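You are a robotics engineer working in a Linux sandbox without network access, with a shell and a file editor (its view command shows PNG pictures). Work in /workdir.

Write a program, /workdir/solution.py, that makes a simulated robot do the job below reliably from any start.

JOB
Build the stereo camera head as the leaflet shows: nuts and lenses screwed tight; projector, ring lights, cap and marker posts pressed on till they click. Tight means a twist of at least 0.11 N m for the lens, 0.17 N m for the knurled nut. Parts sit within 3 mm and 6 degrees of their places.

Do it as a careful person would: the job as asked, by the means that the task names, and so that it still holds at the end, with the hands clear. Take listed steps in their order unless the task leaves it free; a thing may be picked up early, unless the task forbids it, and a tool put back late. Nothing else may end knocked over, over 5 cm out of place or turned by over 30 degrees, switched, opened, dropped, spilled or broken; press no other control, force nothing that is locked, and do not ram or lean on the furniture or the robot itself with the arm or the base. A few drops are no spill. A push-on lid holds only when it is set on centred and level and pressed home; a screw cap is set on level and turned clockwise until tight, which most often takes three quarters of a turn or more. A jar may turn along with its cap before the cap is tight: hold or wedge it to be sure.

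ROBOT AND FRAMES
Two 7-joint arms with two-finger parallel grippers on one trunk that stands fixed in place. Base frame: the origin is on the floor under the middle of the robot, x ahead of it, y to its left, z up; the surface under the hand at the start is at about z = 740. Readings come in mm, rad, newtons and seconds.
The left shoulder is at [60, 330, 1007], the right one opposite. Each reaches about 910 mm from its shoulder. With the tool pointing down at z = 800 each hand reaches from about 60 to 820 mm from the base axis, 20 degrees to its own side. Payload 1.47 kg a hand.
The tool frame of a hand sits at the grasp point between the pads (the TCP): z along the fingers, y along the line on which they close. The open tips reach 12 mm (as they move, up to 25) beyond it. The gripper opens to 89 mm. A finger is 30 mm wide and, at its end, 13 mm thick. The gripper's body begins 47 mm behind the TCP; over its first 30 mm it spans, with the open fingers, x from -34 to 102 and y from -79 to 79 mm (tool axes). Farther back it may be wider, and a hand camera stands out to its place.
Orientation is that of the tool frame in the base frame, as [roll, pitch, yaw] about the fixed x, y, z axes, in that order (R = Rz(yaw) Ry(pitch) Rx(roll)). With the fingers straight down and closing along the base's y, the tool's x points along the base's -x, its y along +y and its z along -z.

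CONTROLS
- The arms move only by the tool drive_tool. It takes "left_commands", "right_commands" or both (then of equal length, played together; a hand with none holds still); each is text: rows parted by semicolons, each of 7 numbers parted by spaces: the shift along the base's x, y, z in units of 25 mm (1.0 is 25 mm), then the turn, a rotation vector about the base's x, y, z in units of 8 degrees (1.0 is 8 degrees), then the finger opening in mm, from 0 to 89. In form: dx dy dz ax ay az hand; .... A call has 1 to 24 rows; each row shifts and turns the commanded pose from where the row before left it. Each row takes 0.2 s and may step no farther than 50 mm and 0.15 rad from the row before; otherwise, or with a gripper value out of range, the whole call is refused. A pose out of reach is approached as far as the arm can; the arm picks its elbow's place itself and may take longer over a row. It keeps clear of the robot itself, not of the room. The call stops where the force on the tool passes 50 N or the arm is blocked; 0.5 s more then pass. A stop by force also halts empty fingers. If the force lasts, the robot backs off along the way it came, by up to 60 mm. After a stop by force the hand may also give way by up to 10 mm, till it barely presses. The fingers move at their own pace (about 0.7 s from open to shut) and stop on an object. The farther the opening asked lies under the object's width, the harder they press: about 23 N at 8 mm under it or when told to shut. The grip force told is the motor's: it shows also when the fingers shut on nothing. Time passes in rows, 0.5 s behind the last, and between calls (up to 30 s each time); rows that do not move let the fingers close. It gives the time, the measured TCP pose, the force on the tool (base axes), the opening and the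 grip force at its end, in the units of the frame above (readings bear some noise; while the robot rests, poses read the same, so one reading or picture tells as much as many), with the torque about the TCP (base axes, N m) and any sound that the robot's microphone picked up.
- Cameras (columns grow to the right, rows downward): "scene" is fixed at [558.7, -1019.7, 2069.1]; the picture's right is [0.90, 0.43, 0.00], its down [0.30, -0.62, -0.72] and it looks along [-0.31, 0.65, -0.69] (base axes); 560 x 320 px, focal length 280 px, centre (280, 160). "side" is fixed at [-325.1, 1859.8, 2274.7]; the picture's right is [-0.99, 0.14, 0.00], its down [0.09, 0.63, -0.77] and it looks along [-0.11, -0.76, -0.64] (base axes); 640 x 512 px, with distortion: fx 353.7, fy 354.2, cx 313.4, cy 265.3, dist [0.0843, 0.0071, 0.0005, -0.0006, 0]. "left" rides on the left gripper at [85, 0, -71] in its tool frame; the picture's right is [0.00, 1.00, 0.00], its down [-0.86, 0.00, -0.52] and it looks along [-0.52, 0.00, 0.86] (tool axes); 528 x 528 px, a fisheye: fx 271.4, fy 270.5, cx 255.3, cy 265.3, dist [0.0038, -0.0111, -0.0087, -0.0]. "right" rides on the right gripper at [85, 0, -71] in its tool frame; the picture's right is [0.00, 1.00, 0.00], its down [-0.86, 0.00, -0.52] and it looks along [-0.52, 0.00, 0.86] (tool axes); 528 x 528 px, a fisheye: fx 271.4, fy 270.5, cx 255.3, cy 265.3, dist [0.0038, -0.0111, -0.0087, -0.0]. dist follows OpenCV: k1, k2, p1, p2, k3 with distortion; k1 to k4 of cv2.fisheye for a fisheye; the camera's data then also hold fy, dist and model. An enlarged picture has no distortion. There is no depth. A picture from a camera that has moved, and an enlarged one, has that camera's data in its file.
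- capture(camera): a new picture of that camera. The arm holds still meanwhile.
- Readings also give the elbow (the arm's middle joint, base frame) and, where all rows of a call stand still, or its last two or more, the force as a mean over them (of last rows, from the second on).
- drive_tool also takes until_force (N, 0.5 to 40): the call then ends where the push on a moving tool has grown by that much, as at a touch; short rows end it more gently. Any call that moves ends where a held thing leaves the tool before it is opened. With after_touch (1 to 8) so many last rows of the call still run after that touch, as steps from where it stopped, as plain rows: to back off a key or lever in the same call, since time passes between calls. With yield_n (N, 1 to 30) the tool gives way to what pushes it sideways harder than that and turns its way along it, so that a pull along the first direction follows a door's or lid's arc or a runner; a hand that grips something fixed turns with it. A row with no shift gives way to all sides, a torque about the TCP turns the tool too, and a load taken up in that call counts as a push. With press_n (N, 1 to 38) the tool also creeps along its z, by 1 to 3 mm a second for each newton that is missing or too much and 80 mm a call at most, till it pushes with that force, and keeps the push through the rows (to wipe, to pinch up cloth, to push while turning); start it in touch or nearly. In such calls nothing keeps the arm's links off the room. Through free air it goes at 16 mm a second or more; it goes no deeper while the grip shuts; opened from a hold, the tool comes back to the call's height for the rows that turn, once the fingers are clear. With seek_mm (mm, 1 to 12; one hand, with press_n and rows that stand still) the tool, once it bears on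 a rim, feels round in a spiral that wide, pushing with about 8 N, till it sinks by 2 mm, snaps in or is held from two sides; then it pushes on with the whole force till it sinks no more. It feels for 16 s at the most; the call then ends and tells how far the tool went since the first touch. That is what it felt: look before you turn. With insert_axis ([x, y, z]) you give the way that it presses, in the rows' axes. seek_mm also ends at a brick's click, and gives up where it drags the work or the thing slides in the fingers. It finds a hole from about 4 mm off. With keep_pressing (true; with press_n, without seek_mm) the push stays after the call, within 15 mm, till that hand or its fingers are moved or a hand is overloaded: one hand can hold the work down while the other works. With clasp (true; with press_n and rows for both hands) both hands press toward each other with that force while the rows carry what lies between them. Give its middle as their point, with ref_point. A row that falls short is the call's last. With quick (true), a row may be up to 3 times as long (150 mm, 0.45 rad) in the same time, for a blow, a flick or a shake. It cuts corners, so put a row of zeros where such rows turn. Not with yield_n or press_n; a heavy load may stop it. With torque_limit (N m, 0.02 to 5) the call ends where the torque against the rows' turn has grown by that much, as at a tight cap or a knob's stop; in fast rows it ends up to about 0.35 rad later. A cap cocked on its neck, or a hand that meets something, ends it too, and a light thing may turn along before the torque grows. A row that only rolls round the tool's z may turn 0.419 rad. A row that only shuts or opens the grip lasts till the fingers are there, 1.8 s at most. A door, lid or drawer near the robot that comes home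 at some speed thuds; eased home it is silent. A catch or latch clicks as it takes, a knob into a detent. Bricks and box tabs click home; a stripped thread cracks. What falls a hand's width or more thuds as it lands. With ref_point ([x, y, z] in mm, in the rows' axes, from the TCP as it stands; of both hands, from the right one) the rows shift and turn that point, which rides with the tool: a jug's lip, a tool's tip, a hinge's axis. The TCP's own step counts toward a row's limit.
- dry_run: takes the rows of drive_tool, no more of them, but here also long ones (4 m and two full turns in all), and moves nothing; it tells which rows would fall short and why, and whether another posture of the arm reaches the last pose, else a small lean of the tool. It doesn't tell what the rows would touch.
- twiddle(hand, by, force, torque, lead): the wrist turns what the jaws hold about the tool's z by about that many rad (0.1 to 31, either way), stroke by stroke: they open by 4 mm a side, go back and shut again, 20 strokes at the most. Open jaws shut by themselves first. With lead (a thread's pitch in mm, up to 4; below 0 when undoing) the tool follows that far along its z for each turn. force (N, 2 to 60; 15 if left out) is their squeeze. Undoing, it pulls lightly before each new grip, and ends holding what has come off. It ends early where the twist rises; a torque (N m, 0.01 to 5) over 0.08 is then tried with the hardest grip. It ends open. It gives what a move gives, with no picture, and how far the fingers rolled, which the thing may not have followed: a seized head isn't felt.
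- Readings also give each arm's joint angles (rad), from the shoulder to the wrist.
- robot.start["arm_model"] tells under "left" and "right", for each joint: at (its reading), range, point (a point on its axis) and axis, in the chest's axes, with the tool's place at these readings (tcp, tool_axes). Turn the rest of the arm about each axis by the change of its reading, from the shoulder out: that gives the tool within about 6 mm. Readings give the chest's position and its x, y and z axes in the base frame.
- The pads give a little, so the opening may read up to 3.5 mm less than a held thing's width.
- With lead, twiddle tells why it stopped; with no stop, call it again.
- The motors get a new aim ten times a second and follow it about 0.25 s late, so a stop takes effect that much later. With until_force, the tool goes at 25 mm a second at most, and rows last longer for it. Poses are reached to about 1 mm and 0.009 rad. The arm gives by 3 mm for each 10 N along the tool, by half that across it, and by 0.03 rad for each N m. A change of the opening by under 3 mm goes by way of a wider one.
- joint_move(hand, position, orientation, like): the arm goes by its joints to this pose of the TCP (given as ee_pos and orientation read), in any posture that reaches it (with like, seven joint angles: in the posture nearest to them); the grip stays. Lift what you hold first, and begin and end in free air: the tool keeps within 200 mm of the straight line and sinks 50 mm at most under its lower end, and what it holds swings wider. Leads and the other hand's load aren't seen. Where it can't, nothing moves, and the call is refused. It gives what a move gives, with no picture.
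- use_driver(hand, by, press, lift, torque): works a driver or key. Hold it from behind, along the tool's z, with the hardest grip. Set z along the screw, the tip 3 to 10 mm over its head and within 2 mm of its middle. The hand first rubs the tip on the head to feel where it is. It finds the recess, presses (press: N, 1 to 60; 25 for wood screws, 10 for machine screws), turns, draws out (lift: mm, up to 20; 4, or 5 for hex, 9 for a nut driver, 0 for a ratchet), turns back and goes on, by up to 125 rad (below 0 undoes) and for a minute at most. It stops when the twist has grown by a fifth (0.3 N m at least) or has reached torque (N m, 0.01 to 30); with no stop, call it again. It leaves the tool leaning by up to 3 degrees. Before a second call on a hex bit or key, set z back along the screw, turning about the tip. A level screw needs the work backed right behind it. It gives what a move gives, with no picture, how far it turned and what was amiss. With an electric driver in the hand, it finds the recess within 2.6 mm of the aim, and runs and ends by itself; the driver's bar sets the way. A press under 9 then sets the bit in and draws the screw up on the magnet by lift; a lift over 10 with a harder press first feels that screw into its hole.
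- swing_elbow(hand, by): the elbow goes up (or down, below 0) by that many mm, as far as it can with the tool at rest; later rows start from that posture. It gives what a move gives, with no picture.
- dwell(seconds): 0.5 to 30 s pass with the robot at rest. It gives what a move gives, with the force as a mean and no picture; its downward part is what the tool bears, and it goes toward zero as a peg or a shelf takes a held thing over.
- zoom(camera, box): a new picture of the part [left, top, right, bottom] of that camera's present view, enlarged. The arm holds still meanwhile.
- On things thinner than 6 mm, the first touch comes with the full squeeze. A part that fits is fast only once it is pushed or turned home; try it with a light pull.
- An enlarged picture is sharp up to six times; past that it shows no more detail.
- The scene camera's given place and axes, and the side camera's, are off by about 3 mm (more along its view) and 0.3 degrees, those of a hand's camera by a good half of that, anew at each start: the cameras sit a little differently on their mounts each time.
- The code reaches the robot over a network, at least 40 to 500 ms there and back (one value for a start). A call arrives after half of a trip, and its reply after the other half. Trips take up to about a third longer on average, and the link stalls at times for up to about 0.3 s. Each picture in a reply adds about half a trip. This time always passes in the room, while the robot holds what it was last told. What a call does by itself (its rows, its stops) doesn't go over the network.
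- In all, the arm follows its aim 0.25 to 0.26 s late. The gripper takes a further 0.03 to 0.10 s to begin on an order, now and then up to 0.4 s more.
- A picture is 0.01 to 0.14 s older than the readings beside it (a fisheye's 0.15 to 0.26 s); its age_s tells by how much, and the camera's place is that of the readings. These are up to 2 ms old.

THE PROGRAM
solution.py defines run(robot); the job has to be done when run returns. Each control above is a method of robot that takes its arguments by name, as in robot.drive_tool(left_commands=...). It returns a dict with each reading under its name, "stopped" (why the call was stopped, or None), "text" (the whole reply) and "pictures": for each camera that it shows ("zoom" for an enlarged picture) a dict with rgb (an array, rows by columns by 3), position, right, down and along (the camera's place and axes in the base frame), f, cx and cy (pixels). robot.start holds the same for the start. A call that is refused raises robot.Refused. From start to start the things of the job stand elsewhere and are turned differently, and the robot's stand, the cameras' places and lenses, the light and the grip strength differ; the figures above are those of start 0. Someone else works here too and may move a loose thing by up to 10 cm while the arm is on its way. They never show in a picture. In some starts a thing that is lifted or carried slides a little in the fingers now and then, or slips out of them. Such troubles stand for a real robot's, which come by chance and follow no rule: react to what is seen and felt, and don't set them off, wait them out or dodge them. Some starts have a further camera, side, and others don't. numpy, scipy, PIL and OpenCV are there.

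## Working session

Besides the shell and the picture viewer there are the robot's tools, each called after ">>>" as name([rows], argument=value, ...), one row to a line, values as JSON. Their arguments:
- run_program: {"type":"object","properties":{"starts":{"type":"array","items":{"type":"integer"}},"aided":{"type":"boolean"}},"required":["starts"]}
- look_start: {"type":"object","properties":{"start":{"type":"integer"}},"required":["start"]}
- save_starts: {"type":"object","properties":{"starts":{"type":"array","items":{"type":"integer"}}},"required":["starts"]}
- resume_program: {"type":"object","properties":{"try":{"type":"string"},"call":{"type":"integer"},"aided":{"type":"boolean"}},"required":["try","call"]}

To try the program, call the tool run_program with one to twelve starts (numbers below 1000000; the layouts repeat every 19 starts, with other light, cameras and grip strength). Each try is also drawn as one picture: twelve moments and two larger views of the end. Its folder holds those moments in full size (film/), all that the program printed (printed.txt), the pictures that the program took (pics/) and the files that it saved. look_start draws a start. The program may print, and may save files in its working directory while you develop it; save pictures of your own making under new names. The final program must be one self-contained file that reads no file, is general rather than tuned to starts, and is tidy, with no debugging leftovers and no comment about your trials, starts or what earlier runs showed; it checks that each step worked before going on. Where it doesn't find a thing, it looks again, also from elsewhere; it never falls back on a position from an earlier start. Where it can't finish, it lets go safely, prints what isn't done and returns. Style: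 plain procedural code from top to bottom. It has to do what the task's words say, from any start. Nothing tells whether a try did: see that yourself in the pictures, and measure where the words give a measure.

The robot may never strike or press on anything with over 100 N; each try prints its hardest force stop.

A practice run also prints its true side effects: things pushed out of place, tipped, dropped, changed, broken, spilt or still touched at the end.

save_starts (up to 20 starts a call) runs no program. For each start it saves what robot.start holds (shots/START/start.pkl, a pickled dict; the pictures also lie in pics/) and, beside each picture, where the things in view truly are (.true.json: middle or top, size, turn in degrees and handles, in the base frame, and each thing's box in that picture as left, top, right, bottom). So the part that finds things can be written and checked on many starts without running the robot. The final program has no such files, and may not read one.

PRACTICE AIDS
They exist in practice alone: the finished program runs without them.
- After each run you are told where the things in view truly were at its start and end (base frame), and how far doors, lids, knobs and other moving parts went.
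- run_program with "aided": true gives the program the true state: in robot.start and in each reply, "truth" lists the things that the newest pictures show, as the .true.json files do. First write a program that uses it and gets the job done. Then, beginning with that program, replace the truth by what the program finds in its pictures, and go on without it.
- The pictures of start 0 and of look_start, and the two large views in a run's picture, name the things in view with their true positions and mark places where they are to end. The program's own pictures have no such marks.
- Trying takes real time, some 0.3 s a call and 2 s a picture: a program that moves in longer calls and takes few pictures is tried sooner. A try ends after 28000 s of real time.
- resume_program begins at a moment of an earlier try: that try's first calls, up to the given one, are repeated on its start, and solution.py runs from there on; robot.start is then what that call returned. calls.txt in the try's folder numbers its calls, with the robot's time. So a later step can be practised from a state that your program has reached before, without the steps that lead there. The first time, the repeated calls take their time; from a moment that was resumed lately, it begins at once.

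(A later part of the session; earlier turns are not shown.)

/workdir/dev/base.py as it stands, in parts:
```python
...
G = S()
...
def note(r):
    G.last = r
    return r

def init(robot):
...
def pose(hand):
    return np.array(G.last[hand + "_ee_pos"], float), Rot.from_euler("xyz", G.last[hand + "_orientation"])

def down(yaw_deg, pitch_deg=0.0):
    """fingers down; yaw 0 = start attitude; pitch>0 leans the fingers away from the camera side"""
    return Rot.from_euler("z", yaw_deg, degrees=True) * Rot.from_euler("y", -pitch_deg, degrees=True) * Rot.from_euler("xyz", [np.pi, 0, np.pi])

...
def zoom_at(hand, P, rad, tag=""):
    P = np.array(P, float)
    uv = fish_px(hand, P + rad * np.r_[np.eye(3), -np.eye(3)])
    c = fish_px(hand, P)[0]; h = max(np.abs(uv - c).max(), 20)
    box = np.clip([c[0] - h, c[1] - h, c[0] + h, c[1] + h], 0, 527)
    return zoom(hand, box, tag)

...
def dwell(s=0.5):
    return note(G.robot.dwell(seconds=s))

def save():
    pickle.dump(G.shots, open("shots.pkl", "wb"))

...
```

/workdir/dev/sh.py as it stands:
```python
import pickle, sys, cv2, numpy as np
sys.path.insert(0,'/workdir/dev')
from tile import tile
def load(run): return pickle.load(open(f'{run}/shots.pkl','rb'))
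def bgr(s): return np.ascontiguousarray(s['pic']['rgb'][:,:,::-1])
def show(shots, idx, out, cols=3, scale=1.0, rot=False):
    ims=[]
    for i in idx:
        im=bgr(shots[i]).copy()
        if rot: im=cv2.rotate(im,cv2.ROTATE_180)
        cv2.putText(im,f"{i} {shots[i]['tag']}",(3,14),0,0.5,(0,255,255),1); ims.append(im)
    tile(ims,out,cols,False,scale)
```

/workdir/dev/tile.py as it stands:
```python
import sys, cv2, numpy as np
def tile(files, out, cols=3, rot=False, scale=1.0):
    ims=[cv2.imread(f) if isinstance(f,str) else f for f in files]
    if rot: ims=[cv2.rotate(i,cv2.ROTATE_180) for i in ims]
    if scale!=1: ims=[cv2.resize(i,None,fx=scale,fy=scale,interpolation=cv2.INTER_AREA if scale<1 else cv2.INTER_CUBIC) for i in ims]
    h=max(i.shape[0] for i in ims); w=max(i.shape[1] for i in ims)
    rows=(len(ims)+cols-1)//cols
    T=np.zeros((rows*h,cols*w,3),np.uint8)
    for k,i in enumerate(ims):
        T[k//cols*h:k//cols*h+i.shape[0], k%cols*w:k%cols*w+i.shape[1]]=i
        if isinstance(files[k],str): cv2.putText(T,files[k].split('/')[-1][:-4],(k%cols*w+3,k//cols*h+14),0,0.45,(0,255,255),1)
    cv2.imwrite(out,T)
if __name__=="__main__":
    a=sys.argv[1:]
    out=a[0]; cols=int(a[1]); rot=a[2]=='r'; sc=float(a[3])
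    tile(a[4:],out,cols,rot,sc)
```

```bash
cd /workdir; cut -c1-260 $(ls -d runs/* | tail -1)/printed.txt | head -50
```

```text
go right [ 480. -300.  800.] err [ 1.6  0.4 -2.3] [-0.14  0.02  0.21] None J [1.168, 0.323, -1.075, 2.396, 0.48, 0.646, -2.375] F [-0.3, 0.4, 0.4] gap 88.8 0.2 t 2.7
go right [ 480. -300.  800.] err [-0.8  0.   0.7] [-0.05  0.08 -0.31] None J [1.19, 0.307, -1.098, 2.405, 0.459, 0.646, -2.353] F [-0.7, 0.1, -0.5] gap 88.8 0.1 t 3.7
go right [ 480. -300.  800.] err [0.4 0.2 0.6] [-0.14  0.02  0.21] None J [1.185, 0.309, -1.093, 2.4, 0.461, 0.649, -2.363] F [0.5, 0.3, 0.4] gap 88.8 0.1 t 4.8
go right [ 480. -300.  800.] err [ 0.3 -0.3  0.5] [ 0.56 -0.18 -0.2 ] None J [1.175, 0.302, -1.087, 2.405, 0.469, 0.644, -2.368] F [0.3, -0.2, 0.3] gap 88.8 0.1 t 5.8
go right [ 480. -300.  800.] err [-0.6  1.2  0.7] [-0.38  0.08 -0.08] None J [1.192, 0.309, -1.096, 2.403, 0.454, 0.648, -2.347] F [-0.8, 0.3, -0.2] gap 88.8 0.1 t 6.9
step (0, 0, 0) (0, 0, 0) -> [ 0.  -0.1  0. ] [0.1  0.06 0.  ] pos [ 479.4 -298.9  800.7] None [0.5, -0.3, 0.3] 88.8 8.0
step (0, 0, 0) (0, 0, 0) -> [0. 0. 0.] [0. 0. 0.] pos [ 479.4 -298.9  800.7] None [-0.8, -0.1, 0.3] 88.8 9.1
step (0.5, 0, 0) (0, 0, 0) -> [ 0.  -0.2 -1.1] [0. 0. 0.] pos [ 479.4 -299.1  799.6] None [-0.3, 0.7, 1.1] 88.8 10.1
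step (0.5, 0, 0) (0, 0, 0) -> [ 0.6 -0.7 -0.3] [0. 0. 0.] pos [ 480.  -299.8  799.3] None [0.4, 0.0, 0.8] 88.8 11.1
step (0.5, 0, 0) (0, 0, 0) -> [0.9 0.4 0.1] [0. 0. 0.] pos [ 480.9 -299.4  799.4] None [0.1, -0.1, 0.3] 88.8 12.2
step (0.5, 0, 0) (0, 0, 0) -> [ 0.4 -1.1  0.3] [0. 0. 0.] pos [ 481.3 -300.5  799.7] None [0.9, 0.1, -0.1] 88.8 13.2
step (0.5, 0, 0) (0, 0, 0) -> [ 0.  -0.1  0. ] [0. 0. 0.] pos [ 481.3 -300.6  799.7] None [-1.0, -0.8, -0.2] 88.8 14.3
step (-0.5, 0, 0) (0, 0, 0) -> [-0.3  0.5 -0.1] [0. 0. 0.] pos [ 481.  -300.1  799.6] None [-0.5, -0.5, 0.1] 88.8 15.4
step (-0.5, 0, 0) (0, 0, 0) -> [ 0.2 -0.1  0.1] [0. 0. 0.] pos [ 481.2 -300.2  799.7] None [0.4, -0.3, 0.6] 88.8 16.5
step (-0.5, 0, 0) (0, 0, 0) -> [-1.3 -0.1 -0.3] [0. 0. 0.] pos [ 479.9 -300.3  799.4] None [0.7, -0.6, -0.4] 88.8 17.6
step (-0.5, 0, 0) (0, 0, 0) -> [-0.8 -0.5 -0.2] [0. 0. 0.] pos [ 479.1 -300.8  799.2] None [0.2, -0.5, -0.4] 88.8 18.6
step (-0.5, 0, 0) (0, 0, 0) -> [0.1 0.1 0.1] [0. 0. 0.] pos [ 479.2 -300.7  799.3] None [-0.3, -0.1, -0.9] 88.8 19.7
step (0, 0.5, 0) (0, 0, 0) -> [-0.5  0.9  1.2] [0. 0. 0.] pos [ 478.7 -299.8  800.5] None [0.0, -0.4, 1.0] 88.8 20.8
step (0, 0.5, 0) (0, 0, 0) -> [ 0.1 -0.1  0. ] [0. 0. 0.] pos [ 478.8 -299.9  800.5] None [-0.4, 0.1, 0.3] 88.8 21.8
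step (0, 0.5, 0) (0, 0, 0) -> [ 0.   1.2 -0.6] [0. 0. 0.] pos [ 478.8 -298.7  799.9] None [0.3, -0.2, 0.6] 88.8 22.9
step (0, 0.5, 0) (0, 0, 0) -> [-0.2  0.1 -0.1] [0. 0. 0.] pos [ 478.6 -298.6  799.8] None [-0.3, -1.1, 0.7] 88.8 23.9
step (0, -0.5, 0) (0, 0, 0) -> [ 0.4 -1.1  0. ] [0. 0. 0.] pos [ 479.  -299.7  799.8] None [-0.3, -0.7, -0.1] 88.8 25.0
step (0, -0.5, 0) (0, 0, 0) -> [0.  0.1 0. ] [0. 0. 0.] pos [ 479.  -299.6  799.8] None [0.3, -0.3, 0.0] 88.8 26.0
step (0, -0.5, 0) (0, 0, 0) -> [-0.4 -1.3  0.1] [0. 0. 0.] pos [ 478.6 -300.9  799.9] None [-0.8, 0.3, 0.1] 88.8 27.1
step (0, -0.5, 0) (0, 0, 0) -> [1.2 0.6 0. ] [0. 0. 0.] pos [ 479.8 -300.3  799.9] None [-0.9, 0.1, -1.0] 88.8 28.2
step (0, 0, -5) (0, 0, 0) -> [ 0.2 -0.8 -5.2] [0. 0. 0.] pos [ 480.  -301.1  794.7] None [0.5, 0.0, 0.0] 88.8 29.2
step (0, 0, -5) (0, 0, 0) -> [-1.1  0.  -4.2] [0. 0. 0.] pos [ 478.9 -301.1  790.5] None [-0.8, -0.8, -0.6] 88.8 30.3
step (0, 0, -5) (0, 0, 0) -> [-0.2 -0.1 -5.6] [0. 0. 0.] pos [ 478.7 -301.2  784.9] None [-0.6, 0.1, 0.2] 88.8 31.3
step (0, 0, 5) (0, 0, 0) -> [ 0.6 -0.3  5. ] [ 0.03 -0.05  0.  ] pos [ 479.3 -301.5  789.9] None [-0.8, 0.3, -0.2] 88.8 32.4
step (0, 0, 5) (0, 0, 0) -> [-0.3 -0.3  4.3] [-0.03  0.05 -0.  ] pos [ 479.  -301.8  794.2] None [0.2, -0.2, -0.6] 88.8 33.5
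step (0, 0, 5) (0, 0, 0) -> [-0.1  0.2  4.3] [0. 0. 0.] pos [ 478.9 -301.6  798.5] None [-0.1, 0.9, -0.5] 88.8 34.5
step (0, 0, 0) (0, 0, 0.3) -> [ 0.4 -0.1  1.1] [-0.03  0.05  0.46] pos [ 479.3 -301.7  799.6] None [-0.4, 0.3, -0.1] 88.8 35.6
step (0, 0, 0) (0, 0, 0.3) -> [-0.9  1.4  0.1] [-0.   -0.    0.52] pos [ 478.4 -300.3  799.7] None [0.0, -0.1, -0.4] 88.8 36.6
step (0, 0, 0) (0, 0, 0.3) -> [0.1 0.  0. ] [0. 0. 0.] pos [ 478.5 -300.3  799.7] None [0.7, 0.6, 0.2] 88.8 37.6
step (0, 0, 0) (0, 0, -0.3) -> [0.7 1.3 0.9] [ 0.03 -0.05 -0.11] pos [ 479.2 -299.   800.6] None [0.0, -0.2, -0.1] 88.8 38.7
step (0, 0, 0) (0, 0, -0.3) -> [-1.1 -0.4 -0.1] [-0.03  0.05 -0.4 ] pos [ 478.1 -299.4  800.5] None [0.4, 0.0, -0.6] 88.8 39.7
step (0, 0, 0) (0, 0, -0.3) -> [ 0.   0.  -0.9] [0. 0. 0.] pos [ 478.1 -299.4  799.6] None [-0.8, 0.3, -0.2] 88.8 40.8
step (0, 0, 0) (0.3, 0, 0) -> [0.9 0.2 1.1] [0. 0. 0.] pos [ 479.  -299.2  800.7] None [-0.5, 0.7, 0.9] 88.8 41.9
step (0, 0, 0) (0.3, 0, 0) -> [-0.2  0.2 -0.2] [ 0.45  0.13 -0.  ] pos [ 478.8 -299.   800.5] None [0.5, -0.2, -0.1] 88.8 43.0
step (0, 0, 0) (0.3, 0, 0) -> [-0.3 -1.2 -0.3] [ 0.45 -0.08 -0.4 ] pos [ 478.5 -300.2  800.2] None [-0.5, -0.4, -0.8] 88.8 44.0
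step (0, 0, 0) (-0.3, 0, 0) -> [-0.2 -0.1  0. ] [-0.05 -0.03  0.11] pos [ 478.3 -300.3  800.2] None [-0.6, 0.3, 0.2] 88.8 45.1
step (0, 0, 0) (-0.3, 0, 0) -> [0.  0.1 0. ] [-0.4  -0.23  0.  ] pos [ 478.3 -300.2  800.2] None [-0.2, -0.3, -0.4] 88.8 46.1
step (0, 0, 0) (-0.3, 0, 0) -> [0.9 0.  0.4] [-0.43  0.16 -0.17] pos [ 479.2 -300.2  800.6] None [0.2, -0.8, -0.4] 88.8 47.3
go right [ 480 -300  775] err [-0.7 -1.1 -1.8] [-0.17 -0.06 -0.02] None J [1.073, 0.38, -0.962, 2.403, 0.574, 0.59, -2.443] F [-0.5, -0.1, -0.5] gap 88.8 0.0 t 48.4
step (0, 0, 0) (0, 0, 0) -> [ 0.2  0.4 -0.4] [ 0.01 -0.14  0.12] pos [ 479.5 -300.7  772.8] None [-0.5, -0.3, -0.2] 88.8 49.4
step (0, 0, -30) (0, 0, 0) -> [  0.6  -0.2 -20.4] [-0.06  0.11 -0.  ] pos [ 480.1 -300.9  752.4] stopped in row 13 (right hand): the force on the tool changed by as much as was asked; the commanded pose now lies on the row's line, as far along as the tool got 
clock: 52.9
left_ee_pos: [367.4, 135.3, 1082.3]
left_orientation: [3.141, 0.0, 3.141]
left_contact_force: [-0.6, -0.2, -0.5]
```

```bash
cd /workdir; cut -c1-200 $(ls -d runs/* | tail -1)/printed.txt | sed -n '50,100p' | grep -v "^go\|(0, 0, 0) (0"
```

```text
left_contact_force: [-0.6, -0.2, -0.5]
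left_torque: [0.03, -0.01, 0.02]
left_finger_gap: 88.8
left_finger_force: 0.1
left_joint angles: [1.068, -0.428, -0.396, 2.089, -0.162, 1.452, -2.417]
left_elbow: [41.1, 408.2, 1294.1]
right_ee_pos: [480.1, -300.9, 752.4]
right_orientation: [-3.141, 0.004, 2.096]
right_contact_force: [-0.2, 0.7, 0.6]
right_torque: [0.0, 0.03, -0.01]
right_finger_gap: 88.8
right_finger_force: 0.0
right_joint angles: [0.993, 0.435, -0.866, 2.395, 0.656, 0.55, -2.499]
right_elbow: [180.3, -222.2, 1258.9]
right joints allow a turn about the tool's z of: [5.934, -0.873]
chest position: [0.1, -0.1, 1007.0]
chest axes: [[1.0, 0.0, 0.0], [0.0, 1.0, 0.0], [0.0, 0.0, 1.0]]
stopped in row 13 (right hand): the force on the tool changed by as much as was asked; the commanded pose now lies on the row's line, as far along as the tool got
dict_keys(['stopped', 'text', 'clock', 'left_ee_pos', 'left_orientation', 'left_contact_force', 'left_torque', 'left_finger_gap', 'left_finger_force', 'left_joint angles', 'left_elbow', 'right_ee_pos'
   gap 88.8 z 752.4 [0.04, 0.06, 0.05]
step (0, 0, -30) (0, 0, 0) -> [ -0.2  -2.  -15.2] [-0.06  0.11  0.  ] pos [ 480.7 -300.9  758.8] stopped in row 11 (right hand): the force on the tool changed by as much as was asked; the commanded po
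   gap 70.2 z 758.9 [-0.09, -0.23, 0.56]
step (0, 0, -30) (0, 0, 0) -> [  1.7   1.3 -12.8] [0. 0. 0.] pos [ 480.8 -299.4  761.7] stopped in row 9 (right hand): the force on the tool changed by as much as was asked; the commanded pose now lie
   gap 57.9 z 761.4 [-0.04, -0.17, 0.52]
step (0, 0, -30) (0, 0, 0) -> [ -0.8   0.3 -11.4] [0. 0. 0.] pos [ 480.9 -301.1  763.6] stopped in row 7 (right hand): the force on the tool changed by as much as was asked; the commanded pose now lie
   gap 45.2 z 763.6 [-0.09, 0.12, 0.03]
step (0, 0, -30) (0, 0, 0) -> [-1.4  0.9 -9.7] [-0.06  0.11  0.  ] pos [ 478.8 -298.8  764.6] stopped in row 6 (right hand): the force on the tool changed by as much as was asked; the commanded pose n
   gap 36.0 z 764.7 [0.11, -0.19, 0.04]
step (0, 0, -30) (0, 0, 0) -> [-0.1 -1.4 -9. ] [-0.1  -0.06  0.  ] pos [ 480.4 -300.7  765.1] stopped in row 7 (right hand): the force on the tool changed by as much as was asked; the commanded pose n
   gap 25.3 z 765.1 [0.43, -0.22, 0.43]
step (0, 0, -30) (0, 0, 0) -> [ 0.7  0.7 -8.9] [-0.1  -0.06  0.  ] pos [ 480.4 -300.1  765.3] stopped in row 7 (right hand): the force on the tool changed by as much as was asked; the commanded pose n
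   gap 12.7 z 765.5 [0.22, 0.09, 0.07]
step (0, 0, -30) (0, 0, 0) -> [ -0.8   1.5 -10.6] [0. 0. 0.] pos [ 479.1 -298.5  764.7] stopped in row 7 (right hand): the force on the tool changed by as much as was asked; the commanded pose now lie
   gap 0.1 z 764.5 [-0.01, -0.13, 0.15]
{'stopped': None, 'text': 'right hand would fall short: row 1 (row 1: the arm is stretched; short by 40.0 mm and 0.0 rad; no clear posture reaches the last pose from here; it does with the tool turned
{'stopped': None, 'text': 'every row is in reach', 'every row is in reach': '', 'pictures': {}}
```

```bash
cd /workdir; cat >> dev/base.py <<'EOF'

G.cmd = {}
def ext(gap): return 25.2 - 56.3 + np.sqrt(56.3**2 - ((gap - 17) / 2)**2)
def sync(h): G.cmd[h] = pose(h)
def brief(h, tag):
    r = G.last; p, R = pose(h)
    extra = {k: v for k, v in r.items() if not k.startswith(("left_", "right_", "chest", "text", "pictures", "clock", "truth", "left joints", "right joints")) and v is not None}
    print(f"{r['clock']:.0f} {tag} {h[0]} {p} F{r[h+'_contact_force']} T{r[h+'_torque']} gap {r[h+'_finger_gap']}/{r[h+'_finger_force']} J7 {r[h+'_joint angles'][6]}", extra or "")
def mv(h, p=None, yaw=None, grip=None, step=40.0, R=None, tag="mv", hold=0, **kw):
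    if h not in G.cmd: sync(h)
    p0, R0 = G.cmd[h]
    p = p0 if p is None else np.array(p, float)
    if R is None: R = R0 if yaw is None else down(yaw)
    if grip is None: grip = G.grip[h]
    G.grip[h] = grip
    d = p - p0; w = (R * R0.inv()).as_rotvec()
    n = max(1, int(np.ceil(max(np.linalg.norm(d) / step, np.linalg.norm(w) / 0.13))))
    rows = [" ".join("%.4f" % v for v in list(d / n / 25) + list(np.degrees(w) / n / 8)) + " %.1f" % grip] * n + ["0 0 0 0 0 0 %.1f" % grip] * hold
    for i in range(0, len(rows), 24):
        note(G.robot.drive_tool(**{h + "_commands": ";".join(rows[i:i + 24])}, **kw))
        if G.last["stopped"]: break
    G.cmd[h] = (p, R)
    if G.last["stopped"] or "press_n" in kw:
        q = pose(h)[0]
        if "seek_mm" in kw: G.cmd[h] = (q, R)
        elif "press_n" in kw: G.cmd[h] = (np.r_[p[:2], q[2]], R)
        else: G.cmd[h] = (p0 + d * np.dot(q - p0, d) / max(np.dot(d, d), 1e-9), R)
    if tag: brief(h, tag)
    return G.last
G.grip = {"left": 89, "right": 89}
def up(h, z, **kw): return mv(h, np.r_[G.cmd[h][0][:2], z], **kw)
def held(h, tag="held", r=40, dz=10):
    p, R = pose(h); return zoom_at(h, p + R.apply([0, 0, dz]), r, tag)
def truth(name, near=None):
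    c = [t for t in G.truth if t["name"] == name]
    if near is not None: c.sort(key=lambda t: np.hypot(*(np.array(t["centre"][:2]) - near[:2])))
    return c[0]
def pick(h, name, near, yaw, width, tip, high=880):
    mv(h, [near[0], near[1], high], yaw, min(89, width + 20))
    G.truth = G.robot.capture(camera=h)["truth"]
    t = truth(name, np.array(near, float)); print(t)
    mv(h, [t["centre"][0], t["centre"][1], 740 + tip + ext(width) + 15], tag="")
    up(h, 740 + tip + ext(width), step=8, until_force=10)
    mv(h, grip=0, tag="shut", hold=3)
    up(h, high, tag="lift")
def park(h):
    up(h, 900, tag="")
    mv(h, [400, 330 if h == "left" else -330, 950], 60 if h == "left" else -60, tag="park")
EOF
cat dev/base.py > solution.py; cat >> solution.py <<'EOF'
def run(robot):
    init(robot)
    B=np.array([595,-10.])
    mv("left",[400,330,950],60)
    h="right"
    pick(h,"camera module",[553,-229],-60,36,16)
    mv(h,[595,-74,820],-90); held(h)
    up(h,807)
    up(h,780,step=2,until_force=4); held(h)
    mv(h,press_n=8,hold=6); held(h)
    mv(h,grip=56,hold=2); up(h,860); zoom_at(h,[595,-74,770],45,"placed")
    park(h)
    h="left"
    pick(h,"dot projector",[468,179],91,36,16)
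    mv(h,[595,-10,830],90); held(h)
    up(h,807)
    up(h,780,step=2,until_force=4); held(h)
    for f in (8,12,16,20,25,30):
        mv(h,press_n=f,hold=8,tag="press%d"%f)
    held(h)
    mv(h,grip=56,hold=2); up(h,860); zoom_at(h,[595,-10,770],45,"placed")
    pick(h,"camera module",[699,272],74,36,16)
    mv(h,[595+2,54+1,830],90); held(h)
    up(h,807)
    up(h,780,step=2,until_force=4); held(h)
    mv(h,press_n=10,seek_mm=4,hold=2); held(h); print(G.last["text"])
    mv(h,grip=56,hold=2); up(h,860); zoom_at(h,[595,54,770],45,"placed")
    park(h)
    print(robot.capture(camera="scene")["truth"])
    save()
EOF
```

```text
(no output)
```

>>> run_program(starts=[0], aided=true)

```text
start 0: the program ran to its end; ended at 112 s after 59 calls; force stops 0; side effects: none; picture: runs/007_start0/film.png
truly, at the start (base frame, mm): face plate middle [738.0, 13.0, 744.0], turned -90.0 degrees; camera module middle [699.0, 272.0, 761.0], turned 164.0 degrees; camera module middle [553.0, -229.0, 761.0], turned 30.0 degrees; dot projector middle [468.0, 179.0, 765.0], turned 91.0 degrees; diffuser cap middle [429.0, 112.0, 746.0], turned 123.0 degrees; lens middle [523.0, 299.0, 759.0], turned -42.0 degrees; ring light middle [545.0, 182.0, 747.0], turned -178.0 degrees; knurled nut middle [610.0, 293.0, 748.0], turned -43.0 degrees; lens middle [575.0, -403.0, 759.0], turned 93.0 degrees; ring light middle [741.0, -201.0, 747.0], turned 48.0 degrees; knurled nut middle [621.0, -211.0, 748.0], turned 160.0 degrees; marker post middle [460.0, 50.0, 789.0], turned 90.0 degrees; marker post middle [460.0, -10.0, 789.0], turned 90.0 degrees; marker post middle [460.0, -70.0, 789.0], turned 90.0 degrees; stereo head body middle [595.0, -10.0, 767.0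], turned -90.0 degrees
truly, at the end (base frame, mm): face plate middle [738.0, 13.0, 744.0], turned -90.0 degrees; camera module middle [592.0, 54.0, 774.0], turned 180.0 degrees; camera module middle [595.0, -74.0, 769.0], turned 0.0 degrees; dot projector middle [591.0, -10.0, 778.0], turned 90.0 degrees; lens middle [523.0, 299.0, 759.0], turned -42.0 degrees; ring light middle [545.0, 182.0, 747.0], turned -178.0 degrees; knurled nut middle [610.0, 293.0, 748.0], turned -43.0 degrees; lens middle [575.0, -403.0, 759.0], turned 93.0 degrees; ring light middle [741.0, -201.0, 747.0], turned 48.0 degrees; knurled nut middle [621.0, -211.0, 748.0], turned 160.0 degrees; marker post middle [460.0, 50.0, 789.0], turned 90.0 degrees; marker post middle [460.0, -10.0, 789.0], turned 90.0 degrees; marker post middle [460.0, -70.0, 789.0], turned 90.0 degrees; red plug middle [445.0, -518.0, 747.0], turned 0.0 degrees; white plug middle [534.0, -565.0, 746.0], turned 0.0 degrees; yellow plug middle [622.0, -508.0, 746.0], turned 0.0 degrees
 786.6] F[-0.6, 0.5, 0.2] T[-0.03, -0.05, 0.02] gap 56.4/0.0 J7 -1.211 
106 mv l [595.8  54.7 856.4] F[0.2, -0.3, 0.9] T[-0.01, -0.03, -0.04] gap 56.0/0.1 J7 -1.178 
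111 park l [395.2 329.2 947.1] F[-0.5, -0.3, -0.1] T[-0.02, -0.02, 0.03] gap 56.0/0.1 J7 -1.895 
[{'name': 'face plate', 'centre': [738.0, 13.0, 744.0], 'size': [270.0, 58.0, 8.0], 'yaw': -90.0, 'tilt': 0, 'foot_top_z': [740.0, 748.0]}, {'name': 'camera module', 'centre': [592.0, 54.0, 774.0], 'size': [36.0, 36.0, 42.0], 'yaw': 180.0, 'tilt': 28, 'foot_top_z': [747.0, 801.0]}, {'name': 'camera module', 'centre': [595.0, -74.0, 769.0], 'size': [36.0, 36.0, 42.0], 'yaw': 0.0, 'tilt': 0, 'foot_top_z': [748.0, 790.0]}, {'name': 'dot projector', 'centre': [591.0, -10.0, 778.0], 'size': [26.0, 36.0, 50.0], 'yaw': 90.0, 'tilt': 29, 'foot_top_z': [747.0, 809.0]}, {'name': 'lens', 'centre': [523.0, 299.0, 759.0], 'size': [32.0, 32.0, 39.0], 'yaw': -42.0, 'tilt': 0, 'foot_top_z': [740.0, 779.0]}, {'name': 'ring light', 'centre': [545.0, 182.0, 747.0], 'size': [54.0, 54.0, 14.0], 'yaw': -178.0, 'tilt': 0, 'foot_top_z': [740.0, 754.0]}, {'name': 'knurled nut', 'centre': [610.0, 293.0, 748.0], 'size': [25.0, 24.0, 17.0], 'yaw': -43.0, 'tilt': 0, 'foot_top_z': [740.0, 757.0]}, {'name': 'lens', 'centre': [575.0, -403.0, 759.0], 'size': [32.0, 32.0, 39.0], 'yaw': 93.0, 'tilt': 0, 'foot_top_z': [740.0, 779.0]}, {'name': 'ring light', 'centre': [741.0, -201.0, 747.0], 'size': [54.0, 54.0, 14.0], 'yaw': 48.0, 'tilt': 0, 'foot_top_z': [740.0, 754.0]}, {'name': 'knurled nut', 'centre': [621.0, -211.0, 748.0], 'size': [25.0, 24.0, 17.0], 'yaw': 160.0, 'tilt': 0, 'foot_top_z': [740.0, 757.0]}, {'name': 'marker post', 'centre': [460.0, 50.0, 789.0], 'size': [19.0, 19.0, 81.0], 'yaw': 90.0, 'tilt': 0, 'foot_top_z': [748.0, 829.0]}, {'name': 'marker post', 'centre': [460.0, -10.0, 789.0], 'size': [19.0, 19.0, 81.0], 'yaw': 90.0, 'tilt': 0, 'foot_top_z': [748.0, 829.0]}, {'name': 'marker post', 'centre':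 [460.0, -70.0, 789.0], 'size': [19.0, 19.0, 81.0], 'yaw': 90.0, 'tilt': 0, 'foot_top_z': [748.0, 829.0]}, {'name': 'red plug', 'centre': [445.0, -518.0, 747.0], 'size': [16.0, 14.0, 51.0], 'yaw': 0.0, 'tilt': 90, 'foot_top_z': [740.0, 754.0]}, {'name': 'yellow plug', 'centre': [622.0, -508.0, 746.0], 'size': [12.0, 12.0, 52.0], 'yaw': 0.0, 'tilt': 90, 'foot_top_z': [739.0, 753.0]}, {'name': 'green plug', 'centre': [490.0, -608.0, 746.0], 'size': [12.0, 12.0, 52.0], 'yaw': 0.0, 'tilt': 90, 'foot_top_z': [739.0, 753.0]}]
```

```bash
cd /workdir; R=$(ls -d runs/* | tail -1); cut -c1-330 $R/printed.txt | head -48; cat > dev/last.py <<'EOF'
import sys,glob; sys.path.insert(0,'/workdir/dev')
from sh import *
r=sorted(glob.glob('/workdir/runs/*'))[-1]; s=load(r); print(r,len(s))
a=sys.argv[1:]
idx=eval(a[2]) if len(a)>2 else range(len(s))
show(s,idx,'/workdir/v/a.png',int(a[0]),float(a[1]),True)
EOF
python3 dev/last.py 4 0.7
```

```text
3 mv l [401.3 330.9 948.5] F[0.0, 0.2, -0.4] T[0.04, -0.01, 0.01] gap 88.8/0.1 J7 -1.838 
5 mv r [ 554.4 -229.9  882.1] F[-0.3, 0.1, -0.3] T[0.02, 0.0, 0.01] gap 56.2/0.1 J7 -2.218 
{'name': 'camera module', 'centre': [553.0, -229.0, 761.0], 'size': [36.0, 36.0, 42.0], 'yaw': 30.0, 'tilt': 0, 'foot_top_z': [740.0, 782.0]}
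9 mv r [ 555.2 -229.1  781.1] F[-1.3, -0.2, -0.4] T[0.0, -0.04, -0.03] gap 56.2/0.1 J7 -2.36 
11 shut r [ 554.9 -229.2  781.2] F[0.0, -0.2, -0.4] T[-0.04, 0.02, -0.01] gap 36.0/22.8 J7 -2.358 
12 lift r [ 554.9 -230.9  880.8] F[0.3, 0.5, -0.5] T[-0.04, -0.01, 0.01] gap 36.0/23.2 J7 -2.231 
14 mv r [598.7 -74.  821.1] F[0.7, -0.3, 0.4] T[0.02, 0.07, 0.0] gap 36.0/22.9 J7 -1.555 
16 mv r [597.9 -73.3 806.9] F[0.1, -0.1, 0.0] T[-0.01, -0.02, 0.02] gap 36.0/23.6 J7 -1.564 
18 mv r [596.1 -74.6 802. ] F[0.1, -0.1, -0.3] T[-0.02, 0.04, -0.01] gap 36.0/22.6 J7 -1.567 {'stopped': "stopped in row 5 (right hand): the force on the tool changed by as much as was asked; the commanded pose now lies on the row's line, as far along as the tool got", 'stopped in row 5 (right hand)': "the force on the tool chan
20 mv r [596.1 -74.6 801.9] F[-3.5, -0.9, 6.4] T[-0.01, 0.11, 0.01] gap 36.0/22.9 J7 -1.569 
23 mv r [596.  -74.7 801.9] F[-1.0, -0.8, -0.2] T[-0.03, 0.01, 0.02] gap 56.3/0.0 J7 -1.567 
25 mv r [596.2 -77.9 854.8] F[0.2, 0.1, -0.6] T[0.01, 0.02, 0.02] gap 55.7/0.1 J7 -1.529 
29 park r [ 399.7 -328.5  943.5] F[0.7, -0.7, -0.9] T[-0.03, 0.01, 0.01] gap 56.4/0.2 J7 -2.456 
31 mv l [467.1 181.1 879.6] F[0.1, 0.3, -0.1] T[0.02, 0.0, -0.01] gap 55.9/0.3 J7 -1.19 
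{'name': 'dot projector', 'centre': [468.0, 179.0, 765.0], 'size': [26.0, 36.0, 50.0], 'yaw': 91.0, 'tilt': 0, 'foot_top_z': [740.0, 790.0]}
35 mv l [468.8 178.2 779.9] F[0.5, -0.5, 0.1] T[-0.03, 0.0, 0.04] gap 55.9/0.0 J7 -1.297 
37 shut l [468.6 178.3 780. ] F[-0.3, -0.3, -1.1] T[0.01, -0.02, 0.03] gap 35.8/23.0 J7 -1.297 
38 lift l [468.4 177.9 880.2] F[-0.5, -0.5, 0.0] T[-0.02, -0.01, 0.01] gap 35.8/22.6 J7 -1.187 
40 mv l [595.2  -8.6 829.5] F[0.3, 0.2, -0.1] T[-0.02, -0.03, 0.01] gap 35.8/22.5 J7 -1.121 
42 mv l [596.5  -7.4 805.7] F[-0.6, 0.6, -1.6] T[0.0, -0.04, 0.0] gap 35.8/23.2 J7 -1.126 
44 mv l [596.2  -9.  802.1] F[-0.5, -0.3, 0.2] T[0.0, 0.01, 0.02] gap 35.8/22.8 J7 -1.124 {'stopped': "stopped in row 4 (left hand): the force on the tool changed by as much as was asked; the commanded pose now lies on the row's line, as far along as the tool got", 'stopped in row 4 (left hand)': "the force on the tool changed b
47 press8 l [597.1  -9.5 801.8] F[-2.3, 2.3, 7.1] T[0.11, -0.08, 0.04] gap 35.8/22.9 J7 -1.119 
50 press12 l [598.   -9.8 801.8] F[-3.6, 1.6, 11.3] T[0.14, -0.05, 0.01] gap 35.8/23.3 J7 -1.119 
52 press16 l [598.4 -10.5 800.9] F[-3.6, 1.2, 15.1] T[0.15, -0.12, 0.03] gap 35.8/22.9 J7 -1.119 
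55 press20 l [598.8 -11.  800.2] F[-4.7, 2.7, 18.8] T[0.12, -0.14, 0.04] gap 36.5/22.9 J7 -1.119 
58 press25 l [600.3 -11.7 792.6] F[-4.7, 1.2, 21.8] T[0.04, -0.21, -0.03] gap 36.5/23.0 J7 -1.122 
60 press30 l [601.6 -12.1 787. ] F[-5.8, 2.9, 30.1] T[0.24, 0.15, 0.0] gap 36.0/22.9 J7 -1.121 
63 mv l [601.6 -11.7 786.1] F[1.6, -0.2, 0.7] T[-0.01, 0.02, 0.0] gap 56.1/0.1 J7 -1.119 
65 mv l [596.   -6.  834.3] F[0.1, 0.3, -0.5] T[0.0, 0.02, 0.02] gap 56.1/0.0 J7 -1.108 
68 mv l [695.6 273.1 858.8] F[0.0, 0.2, -0.4] T[0.01, 0.02, -0.01] gap 56.1/0.0 J7 -1.852 
{'name': 'camera module', 'centre': [699.0, 272.0, 761.0], 'size': [36.0, 36.0, 42.0], 'yaw': 164.0, 'tilt': 0, 'foot_top_z': [740.0, 782.0]}
73 mv l [700.8 273.3 761.6] F[-3.6, 0.5, 7.9] T[-0.01, 0.19, -0.01] gap 57.2/2.7 J7 -1.88 
75 shut l [701.8 273.4 764.5] F[-3.6, 0.6, 11.5] T[-0.01, 0.22, -0.04] gap 36.1/22.8 J7 -1.88 
77 lift l [699.6 271.5 856.2] F[-0.3, 1.1, -0.4] T[0.01, 0.03, 0.01] gap 36.1/23.0 J7 -1.85 
80 mv l [597.5  54.5 807.4] F[0.1, -0.6, -0.1] T[0.02, 0.02, 0.01] gap 36.1/22.7 J7 -1.211 
82 mv l [600.5  54.2 786.4] F[0.4, 1.3, 5.7] T[-0.1, 0.13, 0.02] gap 36.1/22.6 J7 -1.22 
83 mv l [599.5  54.7 786.6] F[0.7, -0.5, 0.5] T[0.0, 0.0, 0.03] gap 36.1/22.6 J7 -1.22 {'stopped': "stopped in row 3 (left hand): the force on the tool changed by as much as was asked; the commanded pose now lies on the row's line, as far along as the tool got", 'stopped in row 3 (left hand)': "the force on the tool changed by a
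101 mv l [598.9  55.2 786.6] F[1.1, 4.1, 8.6] T[0.06, 0.2, -0.17] gap 36.1/22.8 J7 -1.211 {'the left tool went since the first touch': [-0.6, 0.6, 0.0]}
clock: 101.2
left_ee_pos: [598.9, 55.2, 786.6]
left_orientation: [-3.14, 0.002, -1.58]
left_contact_force: [1.1, 4.1, 8.6]
left_mean force: [-0.11, 0.1, 7.27]
left_torque: [0.06, 0.2, -0.17]
left_finger_gap: 36.1
left_finger_force: 22.8
left_joint angles: [0.642, 0.677, -0.206, 1.635, 0.169, 0.845, -1.211]
left_elbow: [248.9, 206.5, 1203.7]
/workdir/runs/007_start0 12
```

View /workdir/v/a.png

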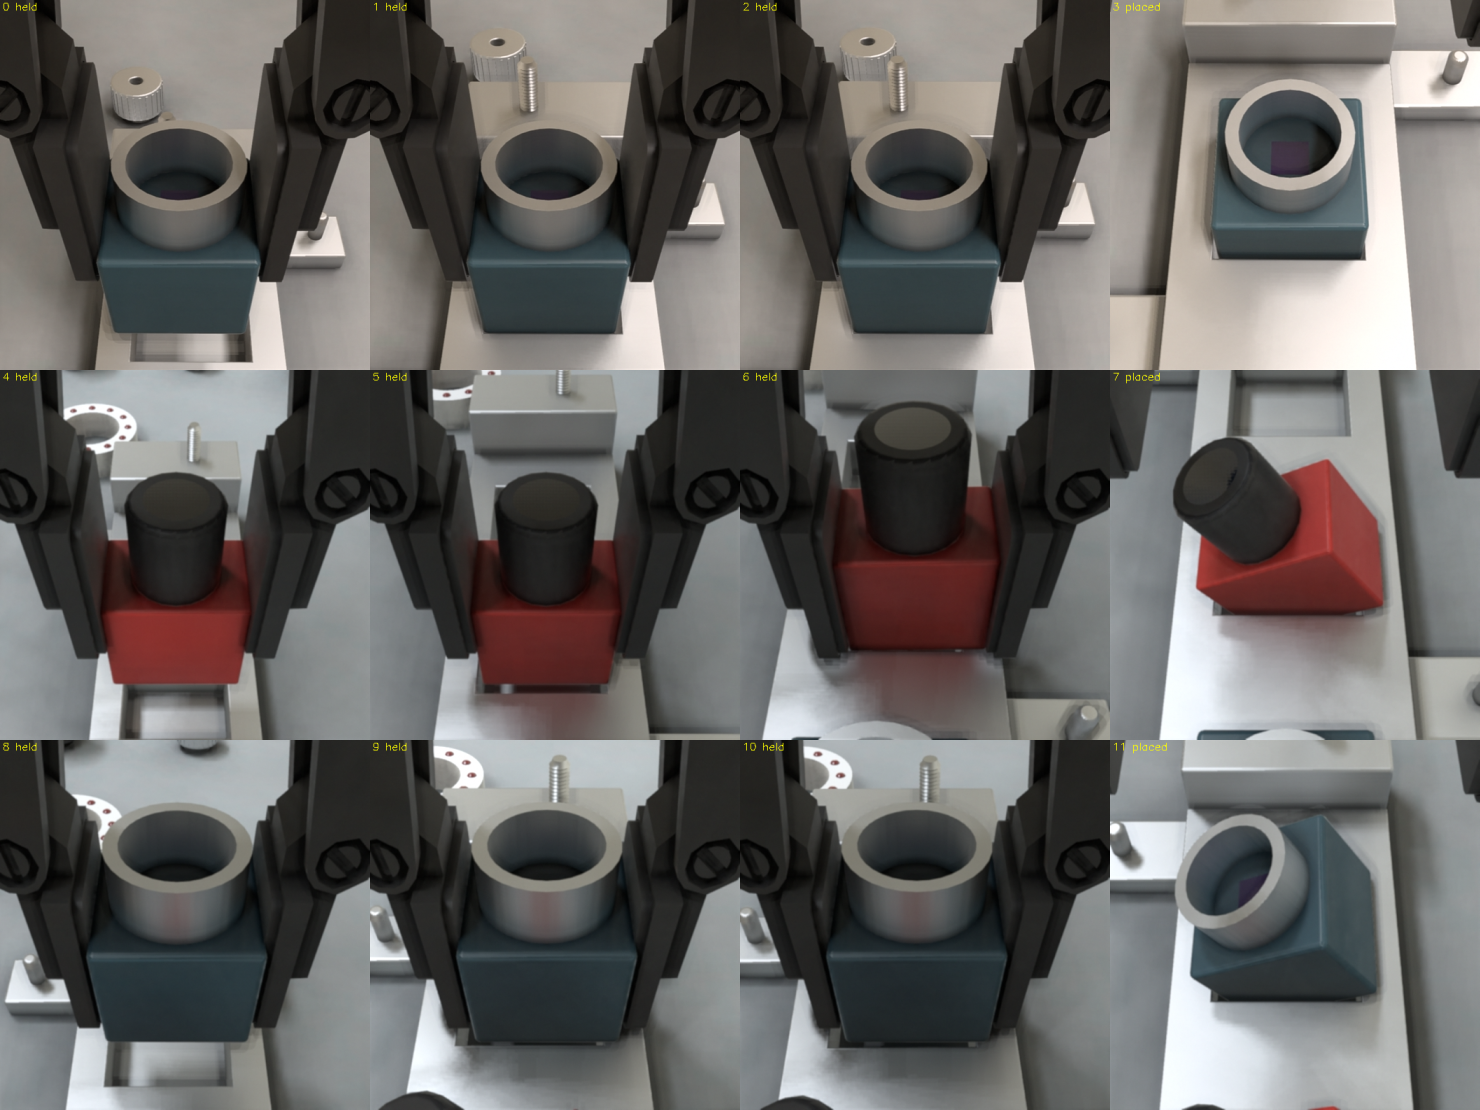

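```bash
cd /workdir; cat dev/base.py > solution.py; cat >> solution.py <<'EOF'
def run(robot):
    init(robot)
    h="right"; log=[]
    def rec(tag):
        p,R=pose(h); c,C=G.cmd[h]
        log.append((tag,c.copy(),C.as_rotvec(),p,R.as_rotvec(),G.last[h+"_joint angles"],G.last["clock"]))
    T=np.array([595,-74,850.])
    mv(h,T,-90,tag=""); rec("go")
    for i in range(3): dwell(1); rec("dwell")
    for ax in range(3):
        for sg in (1,-1):
            for i in range(16):
                mv(h,G.cmd[h][0]+sg*0.2*np.eye(3)[ax],tag=""); rec("s%d"%ax)
    for i in range(3):
        for d in ([0,0,20],[20,0,0],[0,20,0],[-20,0,0]):
            mv(h,T+d,tag=""); rec("away"); mv(h,T,tag=""); rec("back%s"%d)
    for i in range(12):
        mv(h,G.cmd[h][0]+[0,0,-2],tag=""); rec("dn")
    for i in range(3):
        mv(h,T+[-100,-200,50],-20,tag=""); rec("far"); mv(h,T,-90,tag=""); rec("backfar"); mv(h,tag="",hold=3); rec("hold")
    pickle.dump(log,open("log.pkl","wb"))
EOF
cat > dev/an1.py <<'EOF'
import pickle,glob,numpy as np
from scipy.spatial.transform import Rotation as Rot
r=sorted(glob.glob('/workdir/runs/*'))[-1]
L=pickle.load(open(r+'/log.pkl','rb'))
for tag,c,C,p,R,J,t in L:
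    e=np.degrees((Rot.from_rotvec(R)*Rot.from_rotvec(C).inv()).as_rotvec())
    print(tag,np.round(c-[595,-74,850],1),np.round(p-c,1),np.round(e,2),' '.join('%d'%round(j*1000) for j in J))
EOF
```

```text
(no output)
```

>>> run_program(starts=[0])

```text
start 0: the program ran to its end; ended at 173 s after 145 calls; force stops 0; side effects: none; picture: runs/008_start0/film.png
truly, at the start (base frame, mm): face plate middle [738.0, 13.0, 744.0], turned -90.0 degrees; camera module middle [699.0, 272.0, 761.0], turned 164.0 degrees; camera module middle [553.0, -229.0, 761.0], turned 30.0 degrees; dot projector middle [468.0, 179.0, 765.0], turned 91.0 degrees; diffuser cap middle [429.0, 112.0, 746.0], turned 123.0 degrees; lens middle [523.0, 299.0, 759.0], turned -42.0 degrees; ring light middle [545.0, 182.0, 747.0], turned -178.0 degrees; knurled nut middle [610.0, 293.0, 748.0], turned -43.0 degrees; lens middle [575.0, -403.0, 759.0], turned 93.0 degrees; ring light middle [741.0, -201.0, 747.0], turned 48.0 degrees; knurled nut middle [621.0, -211.0, 748.0], turned 160.0 degrees; marker post middle [460.0, 50.0, 789.0], turned 90.0 degrees; marker post middle [460.0, -10.0, 789.0], turned 90.0 degrees; marker post middle [460.0, -70.0, 789.0], turned 90.0 degrees; stereo head body middle [595.0, -10.0, 767.0], turned -90.0 degrees
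truly, at the end (base frame, mm): face plate middle [738.0, 13.0, 744.0], turned -90.0 degrees; camera module middle [699.0, 272.0, 761.0], turned 164.0 degrees; camera module middle [553.0, -229.0, 761.0], turned 30.0 degrees; dot projector middle [468.0, 179.0, 765.0], turned 91.0 degrees; diffuser cap middle [429.0, 112.0, 746.0], turned 123.0 degrees; lens middle [523.0, 299.0, 759.0], turned -42.0 degrees; ring light middle [545.0, 182.0, 747.0], turned -178.0 degrees; knurled nut middle [610.0, 293.0, 748.0], turned -43.0 degrees; lens middle [575.0, -403.0, 759.0], turned 93.0 degrees; ring light middle [741.0, -201.0, 747.0], turned 48.0 degrees; knurled nut middle [621.0, -211.0, 748.0], turned 160.0 degrees; marker post middle [460.0, 50.0, 789.0], turned 90.0 degrees; marker post middle [460.0, -10.0, 789.0], turned 90.0 degrees; marker post middle [460.0, -70.0, 789.0], turned 90.0 degrees; stereo head body middle [595.0, -10.0, 767.0], turned -90.0 degrees; leaflet middle [942.0, 29.0, 873.0], turned -88.0 degrees
```

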